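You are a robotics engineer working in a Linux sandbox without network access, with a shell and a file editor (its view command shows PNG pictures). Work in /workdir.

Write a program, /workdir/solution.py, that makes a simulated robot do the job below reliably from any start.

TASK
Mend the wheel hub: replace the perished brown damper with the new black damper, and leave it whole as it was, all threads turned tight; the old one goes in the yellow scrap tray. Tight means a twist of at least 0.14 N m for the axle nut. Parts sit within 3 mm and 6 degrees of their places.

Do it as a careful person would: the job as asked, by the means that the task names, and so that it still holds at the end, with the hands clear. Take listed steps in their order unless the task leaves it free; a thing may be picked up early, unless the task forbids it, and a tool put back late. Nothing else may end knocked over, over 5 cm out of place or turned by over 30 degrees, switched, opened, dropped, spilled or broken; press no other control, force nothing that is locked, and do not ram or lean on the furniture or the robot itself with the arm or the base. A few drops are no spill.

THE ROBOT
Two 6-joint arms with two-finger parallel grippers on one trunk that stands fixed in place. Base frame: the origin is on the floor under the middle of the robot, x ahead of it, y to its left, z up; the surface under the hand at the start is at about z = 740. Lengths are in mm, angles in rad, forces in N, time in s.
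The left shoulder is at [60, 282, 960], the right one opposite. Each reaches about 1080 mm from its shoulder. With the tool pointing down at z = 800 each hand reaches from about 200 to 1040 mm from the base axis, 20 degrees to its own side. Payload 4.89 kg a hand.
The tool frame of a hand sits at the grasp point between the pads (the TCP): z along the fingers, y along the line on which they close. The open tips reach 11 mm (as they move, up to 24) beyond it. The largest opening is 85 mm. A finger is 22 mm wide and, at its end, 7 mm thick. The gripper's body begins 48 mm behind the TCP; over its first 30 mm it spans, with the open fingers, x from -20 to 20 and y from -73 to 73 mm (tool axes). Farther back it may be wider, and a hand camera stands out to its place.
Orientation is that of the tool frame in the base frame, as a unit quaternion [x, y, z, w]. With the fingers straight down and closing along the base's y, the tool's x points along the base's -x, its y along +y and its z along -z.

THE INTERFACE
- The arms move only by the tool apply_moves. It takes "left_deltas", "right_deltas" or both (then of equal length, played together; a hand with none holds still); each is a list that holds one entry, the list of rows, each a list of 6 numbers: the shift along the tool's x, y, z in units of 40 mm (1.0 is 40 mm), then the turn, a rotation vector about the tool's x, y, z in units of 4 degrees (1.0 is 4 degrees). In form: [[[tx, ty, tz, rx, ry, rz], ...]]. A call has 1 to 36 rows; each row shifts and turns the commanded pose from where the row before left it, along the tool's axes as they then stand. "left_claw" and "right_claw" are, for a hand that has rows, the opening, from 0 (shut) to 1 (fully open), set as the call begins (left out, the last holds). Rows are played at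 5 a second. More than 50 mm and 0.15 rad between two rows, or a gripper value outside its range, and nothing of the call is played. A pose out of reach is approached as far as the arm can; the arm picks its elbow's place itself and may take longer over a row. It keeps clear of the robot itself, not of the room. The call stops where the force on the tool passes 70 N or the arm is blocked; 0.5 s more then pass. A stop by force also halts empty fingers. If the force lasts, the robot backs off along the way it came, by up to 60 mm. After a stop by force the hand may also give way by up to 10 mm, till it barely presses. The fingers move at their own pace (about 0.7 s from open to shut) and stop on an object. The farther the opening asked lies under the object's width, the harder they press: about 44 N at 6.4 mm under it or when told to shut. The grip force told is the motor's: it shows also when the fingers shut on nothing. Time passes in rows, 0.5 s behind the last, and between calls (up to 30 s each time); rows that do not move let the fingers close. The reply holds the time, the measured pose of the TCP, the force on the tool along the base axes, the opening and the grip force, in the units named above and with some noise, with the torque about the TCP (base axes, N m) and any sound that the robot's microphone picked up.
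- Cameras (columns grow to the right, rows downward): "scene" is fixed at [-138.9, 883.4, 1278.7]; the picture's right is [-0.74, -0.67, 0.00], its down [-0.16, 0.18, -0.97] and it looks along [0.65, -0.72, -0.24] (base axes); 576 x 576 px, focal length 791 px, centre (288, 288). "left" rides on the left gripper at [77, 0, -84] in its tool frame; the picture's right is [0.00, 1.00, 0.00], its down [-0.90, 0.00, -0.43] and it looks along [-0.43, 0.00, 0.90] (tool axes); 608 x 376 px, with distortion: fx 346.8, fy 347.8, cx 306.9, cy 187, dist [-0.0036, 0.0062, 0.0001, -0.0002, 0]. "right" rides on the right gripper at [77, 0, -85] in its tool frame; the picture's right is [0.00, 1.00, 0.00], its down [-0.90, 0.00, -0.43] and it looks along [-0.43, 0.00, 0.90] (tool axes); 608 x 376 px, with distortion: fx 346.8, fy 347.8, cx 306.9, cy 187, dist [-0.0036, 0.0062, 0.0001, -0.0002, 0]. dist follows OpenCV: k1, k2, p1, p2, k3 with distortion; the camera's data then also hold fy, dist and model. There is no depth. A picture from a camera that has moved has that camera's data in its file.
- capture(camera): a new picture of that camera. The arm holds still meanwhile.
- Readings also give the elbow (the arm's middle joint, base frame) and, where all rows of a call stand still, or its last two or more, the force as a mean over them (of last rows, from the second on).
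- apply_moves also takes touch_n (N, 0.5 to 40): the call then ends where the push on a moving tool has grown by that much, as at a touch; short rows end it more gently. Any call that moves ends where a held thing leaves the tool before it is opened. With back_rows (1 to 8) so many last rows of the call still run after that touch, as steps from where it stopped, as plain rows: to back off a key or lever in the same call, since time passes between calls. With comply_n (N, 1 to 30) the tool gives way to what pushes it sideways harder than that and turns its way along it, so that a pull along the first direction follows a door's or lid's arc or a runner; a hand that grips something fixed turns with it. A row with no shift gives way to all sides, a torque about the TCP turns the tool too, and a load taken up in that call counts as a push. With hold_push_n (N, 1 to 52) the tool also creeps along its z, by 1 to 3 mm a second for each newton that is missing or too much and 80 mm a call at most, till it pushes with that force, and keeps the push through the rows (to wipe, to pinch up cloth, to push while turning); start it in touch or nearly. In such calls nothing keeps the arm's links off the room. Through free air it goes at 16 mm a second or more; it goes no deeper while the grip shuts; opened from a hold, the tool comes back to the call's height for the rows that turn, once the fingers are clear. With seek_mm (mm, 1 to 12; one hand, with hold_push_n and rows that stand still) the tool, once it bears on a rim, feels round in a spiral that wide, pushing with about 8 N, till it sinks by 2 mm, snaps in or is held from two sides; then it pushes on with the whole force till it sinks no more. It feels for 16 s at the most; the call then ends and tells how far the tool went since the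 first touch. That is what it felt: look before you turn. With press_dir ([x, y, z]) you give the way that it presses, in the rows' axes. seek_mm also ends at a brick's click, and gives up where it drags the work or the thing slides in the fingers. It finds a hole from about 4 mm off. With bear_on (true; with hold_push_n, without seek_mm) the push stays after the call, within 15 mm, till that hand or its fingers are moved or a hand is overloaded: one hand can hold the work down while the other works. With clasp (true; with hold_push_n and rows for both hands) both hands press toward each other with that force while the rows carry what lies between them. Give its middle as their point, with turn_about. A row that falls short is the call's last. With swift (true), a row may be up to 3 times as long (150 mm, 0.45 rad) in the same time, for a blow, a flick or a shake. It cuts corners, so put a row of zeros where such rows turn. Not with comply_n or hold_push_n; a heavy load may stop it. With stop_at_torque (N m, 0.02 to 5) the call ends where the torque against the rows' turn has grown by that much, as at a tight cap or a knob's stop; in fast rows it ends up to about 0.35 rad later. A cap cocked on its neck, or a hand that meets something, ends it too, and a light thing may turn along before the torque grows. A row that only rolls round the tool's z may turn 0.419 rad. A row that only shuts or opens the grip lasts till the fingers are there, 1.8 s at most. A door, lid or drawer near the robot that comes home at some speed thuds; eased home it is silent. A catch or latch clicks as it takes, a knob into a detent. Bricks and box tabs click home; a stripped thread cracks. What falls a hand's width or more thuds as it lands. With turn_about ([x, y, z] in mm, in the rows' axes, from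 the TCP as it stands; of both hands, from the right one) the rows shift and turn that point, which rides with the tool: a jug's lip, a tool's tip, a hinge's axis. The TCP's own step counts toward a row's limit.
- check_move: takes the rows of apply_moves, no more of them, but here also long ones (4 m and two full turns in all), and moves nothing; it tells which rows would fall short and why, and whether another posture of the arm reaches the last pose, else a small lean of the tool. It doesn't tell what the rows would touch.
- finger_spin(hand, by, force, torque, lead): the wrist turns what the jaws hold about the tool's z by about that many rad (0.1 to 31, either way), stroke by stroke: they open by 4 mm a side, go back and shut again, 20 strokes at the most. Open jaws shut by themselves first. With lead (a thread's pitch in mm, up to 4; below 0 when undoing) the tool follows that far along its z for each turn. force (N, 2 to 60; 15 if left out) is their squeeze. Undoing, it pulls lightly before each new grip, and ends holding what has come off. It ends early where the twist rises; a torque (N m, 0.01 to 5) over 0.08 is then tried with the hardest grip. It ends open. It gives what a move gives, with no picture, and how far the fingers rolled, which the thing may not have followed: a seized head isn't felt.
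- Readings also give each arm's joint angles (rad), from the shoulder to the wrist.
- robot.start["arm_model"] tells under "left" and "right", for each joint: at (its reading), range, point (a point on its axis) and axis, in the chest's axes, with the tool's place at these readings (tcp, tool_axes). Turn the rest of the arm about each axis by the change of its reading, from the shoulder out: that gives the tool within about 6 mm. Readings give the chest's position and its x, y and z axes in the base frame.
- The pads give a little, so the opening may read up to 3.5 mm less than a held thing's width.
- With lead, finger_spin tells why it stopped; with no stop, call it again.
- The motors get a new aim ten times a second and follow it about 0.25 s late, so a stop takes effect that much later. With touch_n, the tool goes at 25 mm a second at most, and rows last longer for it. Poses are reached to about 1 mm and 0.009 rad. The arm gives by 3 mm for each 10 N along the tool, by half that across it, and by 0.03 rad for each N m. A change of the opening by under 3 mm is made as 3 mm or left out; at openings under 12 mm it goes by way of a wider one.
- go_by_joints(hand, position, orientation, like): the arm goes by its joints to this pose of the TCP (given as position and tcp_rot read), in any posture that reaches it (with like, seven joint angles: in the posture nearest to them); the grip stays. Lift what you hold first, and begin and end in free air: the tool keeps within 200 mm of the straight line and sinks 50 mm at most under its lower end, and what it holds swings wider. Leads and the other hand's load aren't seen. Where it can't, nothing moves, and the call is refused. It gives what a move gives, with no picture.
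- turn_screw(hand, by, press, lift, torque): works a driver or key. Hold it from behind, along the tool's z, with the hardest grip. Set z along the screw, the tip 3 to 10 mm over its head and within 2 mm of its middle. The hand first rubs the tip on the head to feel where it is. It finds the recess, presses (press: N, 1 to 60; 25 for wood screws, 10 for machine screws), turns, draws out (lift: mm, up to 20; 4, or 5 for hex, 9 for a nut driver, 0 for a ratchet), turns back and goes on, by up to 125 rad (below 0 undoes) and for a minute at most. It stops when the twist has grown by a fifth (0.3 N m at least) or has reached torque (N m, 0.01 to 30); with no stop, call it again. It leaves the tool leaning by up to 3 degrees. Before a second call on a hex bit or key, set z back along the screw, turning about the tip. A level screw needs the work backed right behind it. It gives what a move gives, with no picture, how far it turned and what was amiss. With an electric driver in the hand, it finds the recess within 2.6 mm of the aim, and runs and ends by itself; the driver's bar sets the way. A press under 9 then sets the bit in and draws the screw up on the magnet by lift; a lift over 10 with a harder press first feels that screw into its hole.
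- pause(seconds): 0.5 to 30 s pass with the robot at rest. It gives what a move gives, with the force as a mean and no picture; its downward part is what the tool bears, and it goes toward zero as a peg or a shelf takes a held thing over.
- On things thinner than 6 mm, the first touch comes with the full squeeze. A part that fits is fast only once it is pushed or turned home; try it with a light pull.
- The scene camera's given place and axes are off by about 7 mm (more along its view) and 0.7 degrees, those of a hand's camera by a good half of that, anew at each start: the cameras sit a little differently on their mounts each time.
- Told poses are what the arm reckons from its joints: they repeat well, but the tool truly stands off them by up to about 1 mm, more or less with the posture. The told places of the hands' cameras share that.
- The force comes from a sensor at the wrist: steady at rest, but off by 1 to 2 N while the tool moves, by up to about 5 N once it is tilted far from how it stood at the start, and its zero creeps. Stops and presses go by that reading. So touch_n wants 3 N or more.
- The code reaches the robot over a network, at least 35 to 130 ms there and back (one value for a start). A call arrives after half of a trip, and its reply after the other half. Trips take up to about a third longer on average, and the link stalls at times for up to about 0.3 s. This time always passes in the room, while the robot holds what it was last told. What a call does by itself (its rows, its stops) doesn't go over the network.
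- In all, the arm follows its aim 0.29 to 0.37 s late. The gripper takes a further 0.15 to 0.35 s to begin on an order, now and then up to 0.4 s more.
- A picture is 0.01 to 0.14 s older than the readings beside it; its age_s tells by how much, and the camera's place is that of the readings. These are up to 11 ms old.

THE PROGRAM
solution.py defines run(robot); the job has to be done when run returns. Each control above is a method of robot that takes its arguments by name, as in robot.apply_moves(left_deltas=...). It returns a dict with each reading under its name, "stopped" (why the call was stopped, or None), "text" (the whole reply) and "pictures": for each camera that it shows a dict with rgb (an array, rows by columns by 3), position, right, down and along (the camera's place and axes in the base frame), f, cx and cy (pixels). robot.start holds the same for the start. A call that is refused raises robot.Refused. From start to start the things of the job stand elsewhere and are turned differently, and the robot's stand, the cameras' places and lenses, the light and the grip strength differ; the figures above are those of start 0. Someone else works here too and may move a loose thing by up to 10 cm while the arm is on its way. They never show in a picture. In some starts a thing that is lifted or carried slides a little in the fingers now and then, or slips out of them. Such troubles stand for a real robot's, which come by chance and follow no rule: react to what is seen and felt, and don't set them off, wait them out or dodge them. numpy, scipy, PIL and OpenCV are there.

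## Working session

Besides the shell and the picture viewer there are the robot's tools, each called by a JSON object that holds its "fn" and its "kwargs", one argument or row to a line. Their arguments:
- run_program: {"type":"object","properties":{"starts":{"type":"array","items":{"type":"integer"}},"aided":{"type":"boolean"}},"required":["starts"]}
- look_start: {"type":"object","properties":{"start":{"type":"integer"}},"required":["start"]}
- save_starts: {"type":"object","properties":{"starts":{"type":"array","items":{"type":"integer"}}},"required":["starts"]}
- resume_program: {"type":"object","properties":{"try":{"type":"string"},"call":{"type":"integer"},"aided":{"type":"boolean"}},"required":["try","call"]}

Start 0 reads:
t: 0.0
left_position: [627.4, 286.0, 1115.9]
left_tcp_rot: [-0.001, 1.0, 0.0, 0.0]
left_wrist_force: [0.0, 0.0, 0.0]
left_moment: [0.0, 0.0, 0.0]
left_gripper_width: 85.2
left_finger_force: 0.0
left_joint angles: [0.0, 0.18, 0.0, 1.443, 1.623, 1.571, 0.002]
left_elbow: [135.9, 413.0, 1377.8]
right_position: [519.2, -210.7, 1151.2]
right_tcp_rot: [-0.001, 1.0, 0.0, 0.0]
right_wrist_force: [0.0, 0.0, 0.0]
right_moment: [0.0, 0.0, 0.0]
right_gripper_width: 85.2
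right_finger_force: 0.0
right_joint angles: [0.159, -0.012, 0.0, 1.562, 1.55, 1.571, 0.157]
right_elbow: [53.0, -413.9, 1384.9]
chest position: [-0.1, -0.0, 959.9]
chest axes: [[1.0, 0.0, 0.0], [0.0, 1.0, 0.0], [0.0, 0.0, 1.0]]
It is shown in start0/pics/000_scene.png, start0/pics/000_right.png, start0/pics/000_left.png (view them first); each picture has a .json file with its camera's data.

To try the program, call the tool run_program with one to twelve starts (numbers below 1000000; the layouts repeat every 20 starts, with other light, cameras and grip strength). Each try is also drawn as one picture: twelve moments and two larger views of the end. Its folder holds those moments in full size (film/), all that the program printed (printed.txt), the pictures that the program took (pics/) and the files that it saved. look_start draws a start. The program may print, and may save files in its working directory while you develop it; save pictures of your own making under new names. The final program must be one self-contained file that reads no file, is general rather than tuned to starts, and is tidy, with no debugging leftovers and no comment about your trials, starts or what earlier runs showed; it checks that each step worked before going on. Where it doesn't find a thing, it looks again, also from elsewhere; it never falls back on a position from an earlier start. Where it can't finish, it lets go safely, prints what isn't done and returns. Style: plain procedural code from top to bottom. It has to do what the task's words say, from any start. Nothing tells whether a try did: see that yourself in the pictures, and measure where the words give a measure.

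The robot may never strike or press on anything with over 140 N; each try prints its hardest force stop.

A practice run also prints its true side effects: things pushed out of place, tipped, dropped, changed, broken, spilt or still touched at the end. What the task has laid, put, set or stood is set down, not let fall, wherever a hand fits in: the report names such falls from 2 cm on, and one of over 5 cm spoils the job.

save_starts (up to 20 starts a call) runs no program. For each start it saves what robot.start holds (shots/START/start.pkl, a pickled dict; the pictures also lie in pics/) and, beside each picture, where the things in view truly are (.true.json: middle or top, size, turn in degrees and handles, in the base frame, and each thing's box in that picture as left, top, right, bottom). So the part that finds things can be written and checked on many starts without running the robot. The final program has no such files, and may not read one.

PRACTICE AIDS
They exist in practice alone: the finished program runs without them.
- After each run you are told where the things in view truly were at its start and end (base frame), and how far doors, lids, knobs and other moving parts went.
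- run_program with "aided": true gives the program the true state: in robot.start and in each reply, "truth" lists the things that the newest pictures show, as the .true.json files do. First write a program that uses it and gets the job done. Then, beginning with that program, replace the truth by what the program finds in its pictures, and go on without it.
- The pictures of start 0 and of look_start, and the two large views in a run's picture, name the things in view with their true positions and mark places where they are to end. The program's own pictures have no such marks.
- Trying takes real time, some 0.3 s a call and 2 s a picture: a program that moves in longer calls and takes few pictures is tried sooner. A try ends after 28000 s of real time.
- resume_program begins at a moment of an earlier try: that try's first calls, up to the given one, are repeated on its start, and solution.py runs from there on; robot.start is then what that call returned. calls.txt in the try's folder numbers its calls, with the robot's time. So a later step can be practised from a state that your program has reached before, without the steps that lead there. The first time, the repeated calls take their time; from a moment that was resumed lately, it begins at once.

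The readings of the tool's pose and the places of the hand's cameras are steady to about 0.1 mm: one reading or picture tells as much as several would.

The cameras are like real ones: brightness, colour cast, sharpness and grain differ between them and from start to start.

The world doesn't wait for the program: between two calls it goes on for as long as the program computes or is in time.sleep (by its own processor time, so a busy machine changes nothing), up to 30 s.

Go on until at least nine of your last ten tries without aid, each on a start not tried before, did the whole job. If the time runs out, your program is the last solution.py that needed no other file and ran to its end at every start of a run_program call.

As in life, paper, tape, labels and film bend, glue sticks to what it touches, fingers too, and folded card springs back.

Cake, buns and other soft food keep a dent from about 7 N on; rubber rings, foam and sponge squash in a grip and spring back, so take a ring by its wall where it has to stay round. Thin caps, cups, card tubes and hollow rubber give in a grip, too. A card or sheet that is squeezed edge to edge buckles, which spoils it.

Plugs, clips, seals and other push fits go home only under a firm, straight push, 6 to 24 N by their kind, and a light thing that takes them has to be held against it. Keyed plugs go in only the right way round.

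```bash
cd /workdir; ls -laR . | head -50; cat start0/pics/*.json
```

```text
.:
total 16
drwxr-xr-x  4 agent agent 4096 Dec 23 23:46 .
drwxr-xr-x 22 root  root  4096 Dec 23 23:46 ..
drwxr-xr-x  2 agent agent 4096 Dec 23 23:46 pics
drwxr-xr-x  3 agent agent 4096 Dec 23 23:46 start0

./pics:
total 8
drwxr-xr-x 2 agent agent 4096 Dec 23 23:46 .
drwxr-xr-x 4 agent agent 4096 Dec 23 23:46 ..

./start0:
total 12
drwxr-xr-x 3 agent agent 4096 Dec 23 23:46 .
drwxr-xr-x 4 agent agent 4096 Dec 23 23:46 ..
drwxr-xr-x 2 agent agent 4096 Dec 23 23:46 pics

./start0/pics:
total 1128
drwxr-xr-x 2 agent agent   4096 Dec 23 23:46 .
drwxr-xr-x 3 agent agent   4096 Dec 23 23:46 ..
-rw-r--r-- 1 agent agent    272 Jan  1  1970 000_left.json
-rw-r--r-- 1 agent agent 356786 Jan  1  1970 000_left.png
-rw-r--r-- 1 agent agent    273 Jan  1  1970 000_right.json
-rw-r--r-- 1 agent agent 335952 Jan  1  1970 000_right.png
-rw-r--r-- 1 agent agent    197 Jan  1  1970 000_scene.json
-rw-r--r-- 1 agent agent 431569 Jan  1  1970 000_scene.png
{"position": [551.1, 285.8, 1200.0], "right": [-0.0013, 1.0, 0.0024], "down": [0.9018, 0.0002, 0.4321], "along": [0.4321, 0.0027, -0.9018], "f": 346.8, "cx": 306.9, "cy": 187.0, "fy": 347.8, "dist": [-0.0036, 0.0062, 0.0001, -0.0002, 0], "model": "radial", "age_s": 0.112}{"position": [441.8, -210.5, 1236.1], "right": [-0.0019, 1.0, 0.0033], "down": [0.9022, 0.0004, 0.4314], "along": [0.4314, 0.0039, -0.9022], "f": 346.8, "cx": 306.9, "cy": 187.0, "fy": 347.8, "dist": [-0.0036, 0.0062, 0.0001, -0.0002, 0], "model": "radial", "age_s": 0.104}{"position": [-138.9, 883.4, 1278.7], "right": [-0.7382, -0.6745, 0.0], "down": [-0.162, 0.1773, -0.9707], "along": [0.6548, -0.7166, -0.2401], "f": 791.3, "cx": 288.0, "cy": 288.0, "age_s": 0.109}
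```

View /workdir/start0/pics/000_scene.png

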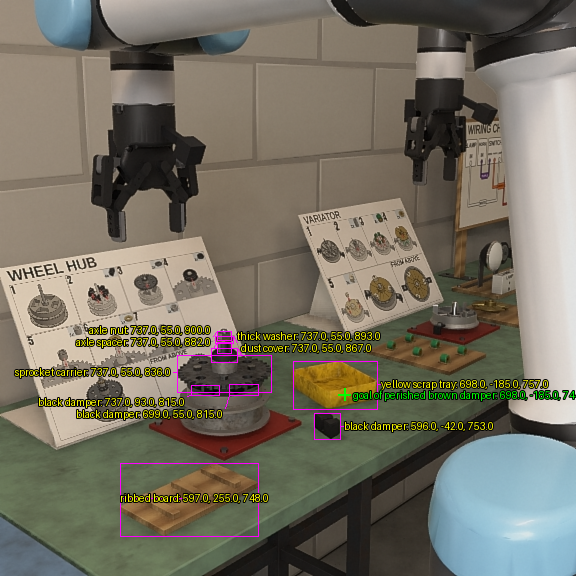

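View /workdir/start0/pics/000_right.png

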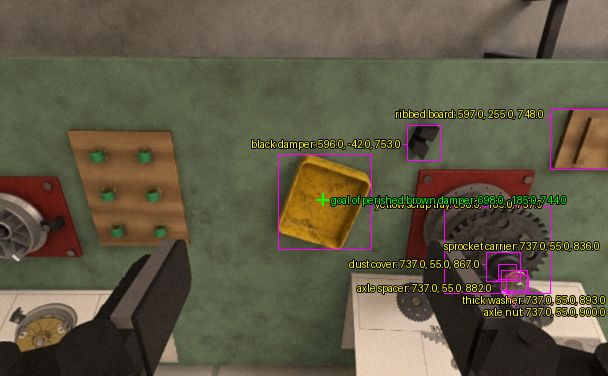

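View /workdir/start0/pics/000_left.png

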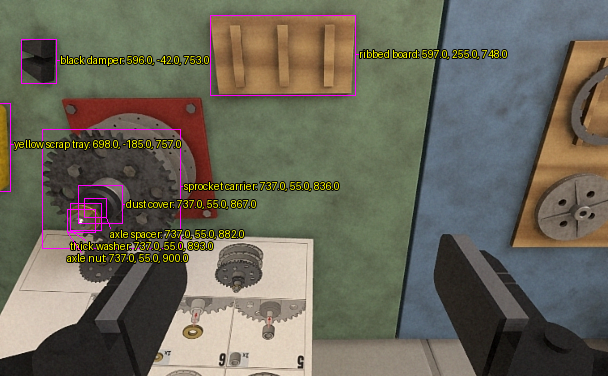

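{"fn": "save_starts", "kwargs": {
  "starts": [0,1,2,3,4,5,6,7,8,9,10,11,12,13,14,15,16,17,18,19]
}}

```text
shots/0: start.pkl, pics/000_scene.true.json, pics/000_right.true.json, pics/000_left.true.json
shots/1: start.pkl, pics/000_scene.true.json, pics/000_right.true.json, pics/000_left.true.json
shots/2: start.pkl, pics/000_scene.true.json, pics/000_right.true.json, pics/000_left.true.json
shots/3: start.pkl, pics/000_scene.true.json, pics/000_right.true.json, pics/000_left.true.json
shots/4: start.pkl, pics/000_scene.true.json, pics/000_right.true.json, pics/000_left.true.json
shots/5: start.pkl, pics/000_scene.true.json, pics/000_right.true.json, pics/000_left.true.json
shots/6: start.pkl, pics/000_scene.true.json, pics/000_right.true.json, pics/000_left.true.json
shots/7: start.pkl, pics/000_scene.true.json, pics/000_right.true.json, pics/000_left.true.json
shots/8: start.pkl, pics/000_scene.true.json, pics/000_right.true.json, pics/000_left.true.json
shots/9: start.pkl, pics/000_scene.true.json, pics/000_right.true.json, pics/000_left.true.json
shots/10: start.pkl, pics/000_scene.true.json, pics/000_right.true.json, pics/000_left.true.json
shots/11: start.pkl, pics/000_scene.true.json, pics/000_right.true.json, pics/000_left.true.json
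shots/12: start.pkl, pics/000_scene.true.json, pics/000_right.true.json, pics/000_left.true.json
shots/13: start.pkl, pics/000_scene.true.json, pics/000_right.true.json, pics/000_left.true.json
shots/14: start.pkl, pics/000_scene.true.json, pics/000_right.true.json, pics/000_left.true.json
shots/15: start.pkl, pics/000_scene.true.json, pics/000_right.true.json, pics/000_left.true.json
shots/16: start.pkl, pics/000_scene.true.json, pics/000_right.true.json, pics/000_left.true.json
shots/17: start.pkl, pics/000_scene.true.json, pics/000_right.true.json, pics/000_left.true.json
shots/18: start.pkl, pics/000_scene.true.json, pics/000_right.true.json, pics/000_left.true.json
shots/19: start.pkl, pics/000_scene.true.json, pics/000_right.true.json, pics/000_left.true.json
```

```bash
cd /workdir; ls -R shots/0; cat shots/0/pics/000_scene.true.json; echo; cat shots/0/pics/000_left.true.json; echo; python3 -c "
import pickle
d=pickle.load(open('shots/0/start.pkl','rb'))
for k,v in d.items():
    if k=='pictures':
        for c,p in v.items(): print(c,{a:(b if a!='rgb' else b.shape) for a,b in p.items()})
    else: print(k,':',v)
"; nproc; free -g; python3 -c "import cv2,scipy,numpy;print(cv2.__version__,scipy.__version__,numpy.__version__)"; python3 --version; pip list 2>/dev/null
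```

```text
shots/0:
pics
start.pkl

shots/0/pics:
000_left.json
000_left.png
000_left.true.json
000_right.json
000_right.png
000_right.true.json
000_scene.json
000_scene.png
000_scene.true.json
{"time_s": 0.0, "things": [{"name": "black damper", "centre": [596.0, -42.0, 753.0], "size": [24.0, 52.0, 26.0], "yaw": 70.0, "tilt": 0, "foot_top_z": [740.0, 766.0], "box": [314, 413, 340, 439]}, {"name": "black damper", "centre": [737.0, 93.0, 815.0], "size": [24.0, 52.0, 26.0], "yaw": 90.0, "tilt": 0, "foot_top_z": [802.0, 828.0], "box": [191, 385, 219, 395]}, {"name": "black damper", "centre": [699.0, 55.0, 815.0], "size": [24.0, 52.0, 26.0], "yaw": -180.0, "tilt": 0, "foot_top_z": [802.0, 828.0], "box": [229, 384, 258, 395]}, {"name": "sprocket carrier", "centre": [737.0, 55.0, 836.0], "size": [152.0, 150.0, 50.0], "yaw": -90.0, "tilt": 0, "foot_top_z": [811.0, 861.0], "box": [177, 355, 271, 392]}, {"name": "dust cover", "centre": [737.0, 55.0, 867.0], "size": [42.0, 42.0, 12.0], "yaw": -90.0, "tilt": 0, "foot_top_z": [861.0, 873.0], "box": [211, 348, 237, 362]}, {"name": "axle spacer", "centre": [737.0, 55.0, 882.0], "size": [22.0, 21.0, 18.0], "yaw": -90.0, "tilt": 0, "foot_top_z": [873.0, 891.0], "box": [217, 342, 231, 353]}, {"name": "thick washer", "centre": [737.0, 55.0, 893.0], "size": [30.0, 29.0, 4.0], "yaw": -90.0, "tilt": 0, "foot_top_z": [891.0, 895.0], "box": [215, 336, 233, 343]}, {"name": "axle nut", "centre": [737.0, 55.0, 900.0], "size": [19.0, 22.0, 10.0], "yaw": -90.0, "tilt": 0, "foot_top_z": [895.0, 904.0], "box": [217, 331, 231, 340]}, {"name": "hub scrap", "top": [698.0, -185.0, 744.0], "size": [124.0, 104.0], "yaw": -19.0}, {"name": "ribbed board", "centre": [597.0, 255.0, 748.0], "size": [170.0, 90.0, 17.0], "yaw": -90.0, "tilt": 0, "foot_top_z": [740.0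, 757.0], "box": [120, 463, 258, 536]}, {"name": "yellow scrap tray", "centre": [698.0, -185.0, 757.0], "size": [130.0, 110.0, 35.0], "yaw": -19.0, "tilt": 0, "foot_top_z": [740.0, 775.0], "box": [293, 361, 377, 409]}]}
{"time_s": 0.0, "things": [{"name": "black damper", "centre": [596.0, -42.0, 753.0], "size": [24.0, 52.0, 26.0], "yaw": 70.0, "tilt": 0, "foot_top_z": [740.0, 766.0], "box": [21, 39, 56, 83]}, {"name": "black damper", "centre": [737.0, 93.0, 815.0], "size": [24.0, 52.0, 26.0], "yaw": 90.0, "tilt": 0, "foot_top_z": [802.0, 828.0]}, {"name": "black damper", "centre": [699.0, 55.0, 815.0], "size": [24.0, 52.0, 26.0], "yaw": -180.0, "tilt": 0, "foot_top_z": [802.0, 828.0]}, {"name": "sprocket carrier", "centre": [737.0, 55.0, 836.0], "size": [152.0, 150.0, 50.0], "yaw": -90.0, "tilt": 0, "foot_top_z": [811.0, 861.0], "box": [42, 129, 180, 248]}, {"name": "dust cover", "centre": [737.0, 55.0, 867.0], "size": [42.0, 42.0, 12.0], "yaw": -90.0, "tilt": 0, "foot_top_z": [861.0, 873.0], "box": [78, 185, 122, 223]}, {"name": "axle spacer", "centre": [737.0, 55.0, 882.0], "size": [22.0, 21.0, 18.0], "yaw": -90.0, "tilt": 0, "foot_top_z": [873.0, 891.0], "box": [84, 198, 106, 217]}, {"name": "thick washer", "centre": [737.0, 55.0, 893.0], "size": [30.0, 29.0, 4.0], "yaw": -90.0, "tilt": 0, "foot_top_z": [891.0, 895.0], "box": [70, 203, 101, 230]}, {"name": "axle nut", "centre": [737.0, 55.0, 900.0], "size": [19.0, 22.0, 10.0], "yaw": -90.0, "tilt": 0, "foot_top_z": [895.0, 904.0], "box": [67, 209, 95, 232]}, {"name": "hub scrap", "top": [698.0, -185.0, 744.0], "size": [124.0, 104.0], "yaw": -19.0}, {"name": "ribbed board", "centre": [597.0, 255.0, 748.0], "size": [170.0, 90.0, 17.0], "yaw": -90.0, "tilt": 0, "foot_top_z": [740.0, 757.0], "box": [210, 15, 355, 95]}, {"name":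 "yellow scrap tray", "centre": [698.0, -185.0, 757.0], "size": [130.0, 110.0, 35.0], "yaw": -19.0, "tilt": 0, "foot_top_z": [740.0, 775.0], "box": [-1, 103, 10, 191]}]}
stopped : None
text : t: 0.0
left_position: [627.4, 286.0, 1115.9]
left_tcp_rot: [-0.001, 1.0, 0.0, 0.0]
left_wrist_force: [0.0, 0.0, 0.0]
left_moment: [0.0, 0.0, 0.0]
left_gripper_width: 85.2
left_finger_force: 0.0
left_joint angles: [0.0, 0.18, 0.0, 1.443, 1.623, 1.571, 0.002]
left_elbow: [135.9, 413.0, 1377.8]
right_position: [519.2, -210.7, 1151.2]
right_tcp_rot: [-0.001, 1.0, 0.0, 0.0]
right_wrist_force: [0.0, 0.0, 0.0]
right_moment: [0.0, 0.0, 0.0]
right_gripper_width: 85.2
right_finger_force: 0.0
right_joint angles: [0.159, -0.012, 0.0, 1.562, 1.55, 1.571, 0.157]
right_elbow: [53.0, -413.9, 1384.9]
chest position: [-0.1, -0.0, 959.9]
chest axes: [[1.0, 0.0, 0.0], [0.0, 1.0, 0.0], [0.0, 0.0, 1.0]]
t : 0.0
left_position : [627.4, 286.0, 1115.9]
left_tcp_rot : [-0.001, 1.0, 0.0, 0.0]
left_wrist_force : [0.0, 0.0, 0.0]
left_moment : [0.0, 0.0, 0.0]
left_gripper_width : 85.2
left_finger_force : 0.0
left_joint angles : [0.0, 0.18, 0.0, 1.443, 1.623, 1.571, 0.002]
left_elbow : [135.9, 413.0, 1377.8]
right_position : [519.2, -210.7, 1151.2]
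right_tcp_rot : [-0.001, 1.0, 0.0, 0.0]
right_wrist_force : [0.0, 0.0, 0.0]
right_moment : [0.0, 0.0, 0.0]
right_gripper_width : 85.2
right_finger_force : 0.0
right_joint angles : [0.159, -0.012, 0.0, 1.562, 1.55, 1.571, 0.157]
right_elbow : [53.0, -413.9, 1384.9]
chest position : [-0.1, -0.0, 959.9]
chest axes : [[1.0, 0.0, 0.0], [0.0, 1.0, 0.0], [0.0, 0.0, 1.0]]
scene {'position': array([-138.9,  883.4, 1278.7]), 'right': array([-0.7382, -0.6745,  0.    ]), 'down': array([-0.162 ,  0.1773, -0.9707]), 'along': array([ 0.6548, -0.7166, -0.2401]), 'f': 791.3, 'cx': 288.0, 'cy': 288.0, 'age_s': 0.109, 'rgb': (576, 576, 3)}
right {'position': array([ 441.8, -210.5, 1236.1]), 'right': array([-0.0019,  1.    ,  0.0033]), 'down': array([9.022e-01, 4.000e-04, 4.314e-01]), 'along': array([ 0.4314,  0.0039, -0.9022]), 'f': 346.8, 'cx': 306.9, 'cy': 187.0, 'fy': 347.8, 'dist': array([-0.0036,  0.0062,  0.0001, -0.0002,  0.    ]), 'model': 'radial', 'age_s': 0.104, 'rgb': (376, 608, 3)}
left {'position': array([ 551.1,  285.8, 1200. ]), 'right': array([-0.0013,  1.    ,  0.0024]), 'down': array([9.018e-01, 2.000e-04, 4.321e-01]), 'along': array([ 0.4321,  0.0027, -0.9018]), 'f': 346.8, 'cx': 306.9, 'cy': 187.0, 'fy': 347.8, 'dist': array([-0.0036,  0.0062,  0.0001, -0.0002,  0.    ]), 'model': 'radial', 'age_s': 0.112, 'rgb': (376, 608, 3)}
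arm_model : {'left': {'at': [0.00017, 0.17925, 0.0, 1.44356, 1.62351, 1.5708, 0.00105], 'range': [[-2.96706, 2.96706], [-1.65806, 1.95477], [0.0, 0.0], [0.03491, 2.86234], [-1.15192, 4.76475], [-2.96706, 2.96706], [-3.05433, 3.05433]], 'point': [[60.0, 420.0, 0.0], [60.0, 282.0, 0.0], [60.0, 282.0, 0.0], [135.8, 413.0, 418.2], [527.2, 413.0, 397.8], [527.2, 286.0, 397.8], [627.3, 285.9, 297.9]], 'axis': [[0.0, 0.0, -1.0], [0.0001, 1.0, 0.0], [0.0, 0.0, 0.0], [0.0001, 1.0, 0.0], [-0.0001, -1.0, 0.0], [1.0, -0.0001, 0.0009], [-0.0009, 0.0, 1.0]], 'slides': [False, False, False, False, False, False, False], 'tcp': [627.4, 285.9, 155.9], 'tool_axes': [[-1.0, -0.001, -0.0009], [-0.001, 1.0, 0.0], [0.0009, 0.0, -1.0]]}, 'right': {'at': [0.15848, -0.01292, 0.0, 1.56259, 1.55003, 1.5701, 0.15725], 'range': [[-2.96706, 2.96706], [-1.65806, 1.95477], [0.0, 0.0], [0.03491, 2.86234], [-1.15192, 4.76475], [-2.96706, 2.96706], [-3.05433, 3.05433]], 'point': [[60.0, -420.0, 0.0], [38.2, -283.7, 0.0], [38.2, -283.7, 0.0], [53.5, -414.0, 425.0], [440.5, -352.1, 433.2], [420.4, -226.7, 433.2], [519.2, -210.8, 333.2]], 'axis': [[0.0, 0.0, 1.0], [-0.1579, 0.9875, 0.0], [0.0, 0.0, 0.0], [-0.1579, 0.9875, 0.0], [0.1579, -0.9875, 0.0], [-0.9875, -0.1579, -0.0002], [0.0001, 0.0008, -1.0]], 'slides': [False, False, False, False, False, False, False], 'tcp': [519.2, -210.7, 191.2], 'tool_axes': [[-1.0, -0.0012, -0.0001], [-0.0012, 1.0, 0.0008], [0.0001, 0.0008, -1.0]]}}
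2
               total        used        free      shared  buff/cache   available
Mem:               3           0           3           0           0           3
Swap:              0           0           0
4.12.0 1.16.1 2.3.5
Python 3.13.15
```

```bash
cd /workdir; python3 -c "
import json,glob,pickle
for s in range(20):
    things={}
    for f in glob.glob(f'shots/{s}/pics/*.true.json'):
        d=json.load(open(f))
        L=d if isinstance(d,list) else d.get('things',d)
        for t in L:
            t=dict(t); t.pop('box',None)
            things[json.dumps(t)]=1
    d=pickle.load(open(f'shots/{s}/start.pkl','rb'))
    print(s,d['left_position'],d['right_position'],d['pictures']['scene']['position'])
    if s<4:
      for t in sorted(things): print('   ',t)
"
```

```text
0 [627.4, 286.0, 1115.9] [519.2, -210.7, 1151.2] [-138.9  883.4 1278.7]
    {"name": "axle nut", "centre": [737.0, 55.0, 900.0], "size": [19.0, 22.0, 10.0], "yaw": -90.0, "tilt": 0, "foot_top_z": [895.0, 904.0]}
    {"name": "axle spacer", "centre": [737.0, 55.0, 882.0], "size": [22.0, 21.0, 18.0], "yaw": -90.0, "tilt": 0, "foot_top_z": [873.0, 891.0]}
    {"name": "black damper", "centre": [596.0, -42.0, 753.0], "size": [24.0, 52.0, 26.0], "yaw": 70.0, "tilt": 0, "foot_top_z": [740.0, 766.0]}
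    {"name": "black damper", "centre": [699.0, 55.0, 815.0], "size": [24.0, 52.0, 26.0], "yaw": -180.0, "tilt": 0, "foot_top_z": [802.0, 828.0]}
    {"name": "black damper", "centre": [737.0, 93.0, 815.0], "size": [24.0, 52.0, 26.0], "yaw": 90.0, "tilt": 0, "foot_top_z": [802.0, 828.0]}
    {"name": "dust cover", "centre": [737.0, 55.0, 867.0], "size": [42.0, 42.0, 12.0], "yaw": -90.0, "tilt": 0, "foot_top_z": [861.0, 873.0]}
    {"name": "hub scrap", "top": [698.0, -185.0, 744.0], "size": [124.0, 104.0], "yaw": -19.0}
    {"name": "ribbed board", "centre": [597.0, 255.0, 748.0], "size": [170.0, 90.0, 17.0], "yaw": -90.0, "tilt": 0, "foot_top_z": [740.0, 757.0]}
    {"name": "sprocket carrier", "centre": [737.0, 55.0, 836.0], "size": [152.0, 150.0, 50.0], "yaw": -90.0, "tilt": 0, "foot_top_z": [811.0, 861.0]}
    {"name": "thick washer", "centre": [737.0, 55.0, 893.0], "size": [30.0, 29.0, 4.0], "yaw": -90.0, "tilt": 0, "foot_top_z": [891.0, 895.0]}
    {"name": "yellow scrap tray", "centre": [698.0, -185.0, 757.0], "size": [130.0, 110.0, 35.0], "yaw": -19.0, "tilt": 0, "foot_top_z": [740.0, 775.0]}
1 [461.2, 380.4, 1092.1] [560.2, 11.1, 1090.2] [ -26.3  767.8 1486.4]
    {"name": "axle nut", "centre": [487.0, 205.0, 900.0], "size": [19.0, 22.0, 10.0], "yaw": -90.0, "tilt": 0, "foot_top_z": [895.0, 904.0]}
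    {"name": "axle spacer", "centre": [487.0, 205.0, 882.0], "size": [22.0, 21.0, 18.0], "yaw": -90.0, "tilt": 0, "foot_top_z": [873.0, 891.0]}
    {"name": "black damper", "centre": [309.0, 96.0, 753.0], "size": [24.0, 52.0, 26.0], "yaw": 145.0, "tilt": 0, "foot_top_z": [740.0, 766.0]}
    {"name": "dust cover", "centre": [487.0, 205.0, 867.0], "size": [42.0, 42.0, 12.0], "yaw": -90.0, "tilt": 0, "foot_top_z": [861.0, 873.0]}
    {"name": "hub scrap", "top": [515.0, 25.0, 744.0], "size": [124.0, 104.0], "yaw": -176.0}
    {"name": "leaflet", "centre": [722.0, 276.0, 873.0], "size": [420.0, 193.0, 265.0], "yaw": -89.0, "tilt": 0, "foot_top_z": [740.0, 1005.0]}
    {"name": "ribbed board", "centre": [347.0, 405.0, 748.0], "size": [170.0, 90.0, 17.0], "yaw": -90.0, "tilt": 0, "foot_top_z": [740.0, 757.0]}
    {"name": "sprocket carrier", "centre": [487.0, 205.0, 836.0], "size": [152.0, 150.0, 50.0], "yaw": -90.0, "tilt": 0, "foot_top_z": [811.0, 861.0]}
    {"name": "thick washer", "centre": [487.0, 205.0, 893.0], "size": [30.0, 29.0, 4.0], "yaw": -90.0, "tilt": 0, "foot_top_z": [891.0, 895.0]}
    {"name": "yellow scrap tray", "centre": [515.0, 25.0, 757.0], "size": [130.0, 110.0, 35.0], "yaw": -176.0, "tilt": 0, "foot_top_z": [740.0, 775.0]}
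2 [402.0, 438.0, 1137.2] [559.5, 36.0, 1090.1] [-193.  -235.2 1442.7]
    {"name": "axle nut", "centre": [437.0, 305.0, 900.0], "size": [19.0, 22.0, 10.0], "yaw": -90.0, "tilt": 0, "foot_top_z": [895.0, 904.0]}
    {"name": "axle spacer", "centre": [437.0, 305.0, 882.0], "size": [22.0, 21.0, 18.0], "yaw": -90.0, "tilt": 0, "foot_top_z": [873.0, 891.0]}
    {"name": "black damper", "centre": [287.0, 210.0, 753.0], "size": [24.0, 52.0, 26.0], "yaw": 114.0, "tilt": 0, "foot_top_z": [740.0, 766.0]}
    {"name": "dust cover", "centre": [437.0, 305.0, 867.0], "size": [42.0, 42.0, 12.0], "yaw": -90.0, "tilt": 0, "foot_top_z": [861.0, 873.0]}
    {"name": "hub scrap", "top": [459.0, 136.0, 744.0], "size": [124.0, 104.0], "yaw": -92.0}
    {"name": "leaflet", "centre": [671.0, 336.0, 873.0], "size": [420.0, 193.0, 265.0], "yaw": -90.0, "tilt": 0, "foot_top_z": [740.0, 1005.0]}
    {"name": "ribbed board", "centre": [297.0, 505.0, 748.0], "size": [170.0, 90.0, 17.0], "yaw": -90.0, "tilt": 0, "foot_top_z": [740.0, 757.0]}
    {"name": "sprocket carrier", "centre": [437.0, 305.0, 836.0], "size": [152.0, 150.0, 50.0], "yaw": -90.0, "tilt": 0, "foot_top_z": [811.0, 861.0]}
    {"name": "thick washer", "centre": [437.0, 305.0, 893.0], "size": [30.0, 29.0, 4.0], "yaw": -90.0, "tilt": 0, "foot_top_z": [891.0, 895.0]}
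    {"name": "yellow scrap tray", "centre": [459.0, 136.0, 757.0], "size": [130.0, 110.0, 35.0], "yaw": -92.0, "tilt": 0, "foot_top_z": [740.0, 775.0]}
3 [556.3, 434.3, 1096.3] [473.8, 15.6, 1159.3] [ 117.4  121.4 1807.7]
    {"name": "axle nut", "centre": [537.0, 255.0, 900.0], "size": [19.0, 22.0, 10.0], "yaw": -90.0, "tilt": 0, "foot_top_z": [895.0, 904.0]}
    {"name": "axle spacer", "centre": [537.0, 255.0, 882.0], "size": [22.0, 21.0, 18.0], "yaw": -90.0, "tilt": 0, "foot_top_z": [873.0, 891.0]}
    {"name": "black damper", "centre": [373.0, 115.0, 753.0], "size": [24.0, 52.0, 26.0], "yaw": 30.0, "tilt": 0, "foot_top_z": [740.0, 766.0]}
    {"name": "dust cover", "centre": [537.0, 255.0, 867.0], "size": [42.0, 42.0, 12.0], "yaw": -90.0, "tilt": 0, "foot_top_z": [861.0, 873.0]}
    {"name": "hub scrap", "top": [577.0, 5.0, 744.0], "size": [124.0, 104.0], "yaw": -90.0}
    {"name": "leaflet", "centre": [757.0, 370.0, 873.0], "size": [420.0, 193.0, 265.0], "yaw": -91.0, "tilt": 0, "foot_top_z": [740.0, 1005.0]}
    {"name": "ribbed board", "centre": [397.0, 455.0, 748.0], "size": [170.0, 90.0, 17.0], "yaw": -90.0, "tilt": 0, "foot_top_z": [740.0, 757.0]}
    {"name": "sprocket carrier", "centre": [537.0, 255.0, 836.0], "size": [152.0, 150.0, 50.0], "yaw": -90.0, "tilt": 0, "foot_top_z": [811.0, 861.0]}
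    {"name": "thick washer", "centre": [537.0, 255.0, 893.0], "size": [30.0, 29.0, 4.0], "yaw": -90.0, "tilt": 0, "foot_top_z": [891.0, 895.0]}
    {"name": "yellow scrap tray", "centre": [577.0, 5.0, 757.0], "size": [130.0, 110.0, 35.0], "yaw": -90.0, "tilt": 0, "foot_top_z": [740.0, 775.0]}
4 [565.2, 317.8, 1098.6] [512.1, -227.2, 1144.7] [ 397.5  180.5 1797.2]
5 [489.7, 271.9, 1192.4] [609.4, -281.0, 1142.1] [ 222.3  239.6 2135. ]
6 [509.9, 232.8, 1159.5] [572.4, -236.6, 1130.7] [ 196.  -651.9 1445. ]
7 [545.4, 328.2, 1149.9] [530.8, -180.3, 1134.6] [ 286.     9.1 1817.6]
8 [576.8, 381.8, 1129.8] [471.5, -51.4, 1133.1] [ 111.2  193.7 1827.4]
9 [538.7, 153.5, 1160.3] [625.6, -326.7, 1130.2] [ 419.1 -184.3 1820.2]
10 [522.4, 203.0, 1104.5] [604.6, -263.0, 1151.7] [ 176.8 -660.2 1133.6]
11 [531.9, 596.1, 1164.9] [470.3, 65.0, 1142.0] [ -73.  -158.9 1514. ]
12 [418.1, 556.7, 1178.3] [387.8, -17.6, 1198.0] [-100.6 -225.4 1491.1]
13 [332.5, 450.9, 1142.7] [474.1, 18.8, 1140.1] [-102.9 1063.5 1813.1]
14 [523.6, 200.4, 1171.8] [527.5, -188.7, 1113.9] [ -21.4 1099.5 1258.7]
15 [452.7, 397.0, 1150.7] [469.7, -68.3, 1163.8] [-205.7  949.6 1656.4]
16 [527.5, 189.7, 1114.6] [502.5, -248.9, 1101.7] [ 137.  -687.4 1209.3]
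17 [488.3, 535.3, 1167.2] [471.4, 53.0, 1092.0] [ 118.6  463.4 1798.7]
18 [529.5, 275.5, 1126.6] [529.8, -181.4, 1145.2] [ 223.1 1010.2 1620.5]
19 [546.0, 281.0, 1169.3] [522.0, -203.2, 1114.3] [ 203.   110.5 1768.5]
```

```bash
cd /workdir; python3 -c "
import json,glob,pickle
for s in range(20):
    things={}
    for f in glob.glob(f'shots/{s}/pics/*.true.json'):
        d=json.load(open(f))
        for t in d['things']:
            if t['name'] in ('axle spacer','dust cover','thick washer','hub scrap'): continue
            things[(t['name'],tuple(t['centre']),t['yaw'],tuple(t['size']))]=1
    print(s,'; '.join(f'{k[0]} {[int(x) for x in k[1]]} {k[2]:.0f}' for k in sorted(things)))
"
python3 -c "
from PIL import Image
for c in ['scene','left','right']:
    ims=[Image.open(f'shots/{s}/pics/000_{c}.png') for s in range(20)]
    w,h=ims[0].size
    n=5 if c=='scene' else 4
    M=Image.new('RGB',(w*n,h*(20//n)))
    for i,im in enumerate(ims): M.paste(im,((i%n)*w,(i//n)*h))
    M.thumbnail((2000,2000))
    M.save(f'/tmp/all_{c}.png')
"
```

```text
0 axle nut [737, 55, 900] -90; black damper [596, -42, 753] 70; black damper [699, 55, 815] -180; black damper [737, 93, 815] 90; ribbed board [597, 255, 748] -90; sprocket carrier [737, 55, 836] -90; yellow scrap tray [698, -185, 757] -19
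1 axle nut [487, 205, 900] -90; black damper [309, 96, 753] 145; leaflet [722, 276, 873] -89; ribbed board [347, 405, 748] -90; sprocket carrier [487, 205, 836] -90; yellow scrap tray [515, 25, 757] -176
2 axle nut [437, 305, 900] -90; black damper [287, 210, 753] 114; leaflet [671, 336, 873] -90; ribbed board [297, 505, 748] -90; sprocket carrier [437, 305, 836] -90; yellow scrap tray [459, 136, 757] -92
3 axle nut [537, 255, 900] -90; black damper [373, 115, 753] 30; leaflet [757, 370, 873] -91; ribbed board [397, 455, 748] -90; sprocket carrier [537, 255, 836] -90; yellow scrap tray [577, 5, 757] -90
4 axle nut [687, 105, 900] -90; black damper [544, -48, 753] -31; green roller [572, -400, 758] -90; green roller [637, -400, 758] -90; ribbed board [547, 305, 748] -90; sprocket carrier [687, 105, 836] -90
5 axle nut [687, 105, 900] -90; black damper [611, -160, 753] 63; green roller [572, -470, 758] -90; green roller [572, -400, 758] -90; green roller [637, -470, 758] -90; green roller [637, -400, 758] -90; green roller [702, -470, 758] -90; green roller [702, -400, 758] -90; roller board [637, -435, 746] -90; sprocket carrier [687, 105, 836] -90
6 axle nut [637, 55, 900] -90; black damper [574, -162, 753] -153; green roller [522, -450, 758] -90; green roller [587, -450, 758] -90; green roller [652, -450, 758] -90; ribbed board [497, 255, 748] -90; sprocket carrier [637, 55, 836] -90; yellow scrap tray [452, -49, 757] -86
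7 axle nut [637, 155, 900] -90; black damper [449, -12, 753] -59; green roller [522, -420, 758] -90; green roller [522, -350, 758] -90; green roller [587, -350, 758] -90; green roller [652, -350, 758] -90; ribbed board [497, 355, 748] -90; roller board [587, -385, 746] -90; sprocket carrier [637, 155, 836] -90; yellow scrap tray [677, -95, 757] -90
8 axle nut [437, 205, 900] -90; black damper [307, -97, 753] 128; leaflet [662, 325, 873] -91; sprocket carrier [437, 205, 836] -90; yellow scrap tray [436, 1, 757] -10
9 axle nut [787, 5, 900] -90; black damper [591, -185, 753] 173; green roller [672, -570, 758] -90; green roller [672, -500, 758] -90; green roller [737, -500, 758] -90; green roller [802, -500, 758] -90; ribbed board [647, 205, 748] -90; sprocket carrier [787, 5, 836] -90; yellow scrap tray [795, -181, 757] 44
10 axle nut [787, 105, 900] -90; black damper [690, -158, 753] -48; black damper [749, 105, 815] -180; green roller [672, -470, 758] -90; green roller [672, -400, 758] -90; green roller [737, -400, 758] -90; perished brown damper [787, 67, 815] -90; ribbed board [647, 305, 748] -90; sprocket carrier [787, 105, 836] -90
11 axle nut [487, 305, 900] -90; black damper [520, 183, 753] -145; leaflet [704, 359, 873] -93; sprocket carrier [487, 305, 836] -90; yellow scrap tray [394, 51, 757] 170
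12 axle nut [537, 305, 900] -90; black damper [365, 121, 753] -37; ribbed board [397, 505, 748] -90; sprocket carrier [537, 305, 836] -90
13 axle nut [437, 255, 900] -90; black damper [280, 213, 753] -27; ribbed board [297, 455, 748] -90; sprocket carrier [437, 255, 836] -90; yellow scrap tray [305, -16, 757] 63
14 axle nut [737, 55, 900] -90; black damper [596, -85, 753] -164; black damper [699, 55, 815] -180; black damper [737, 93, 815] 90; ribbed board [597, 255, 748] -90; sprocket carrier [737, 55, 836] -90; yellow scrap tray [777, -195, 757] -90
15 axle nut [587, 205, 900] -90; black damper [460, 45, 753] 94; ribbed board [447, 405, 748] -90; sprocket carrier [587, 205, 836] -90; yellow scrap tray [627, -45, 757] -90
16 axle nut [737, 55, 900] -90; black damper [554, 46, 753] -37; black damper [699, 55, 815] -180; green roller [622, -450, 758] -90; green roller [687, -450, 758] -90; perished brown damper [737, 17, 815] -90; ribbed board [597, 255, 748] -90; sprocket carrier [737, 55, 836] -90; yellow scrap tray [777, -195, 757] -90
17 axle nut [487, 305, 900] -90; black damper [495, 110, 753] -118; green roller [372, -200, 758] -90; green roller [437, -200, 758] -90; green roller [502, -200, 758] -90; leaflet [694, 435, 873] -90; ribbed board [347, 505, 748] -90; sprocket carrier [487, 305, 836] -90; yellow scrap tray [324, 211, 757] 9
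18 axle nut [787, 105, 900] -90; black damper [608, -118, 753] -157; ribbed board [647, 305, 748] -90; sprocket carrier [787, 105, 836] -90
19 axle nut [637, 55, 900] -90; black damper [501, 68, 753] -163; green roller [522, -450, 758] -90; green roller [587, -450, 758] -90; ribbed board [497, 255, 748] -90; sprocket carrier [637, 55, 836] -90; yellow scrap tray [548, -228, 757] 78
```

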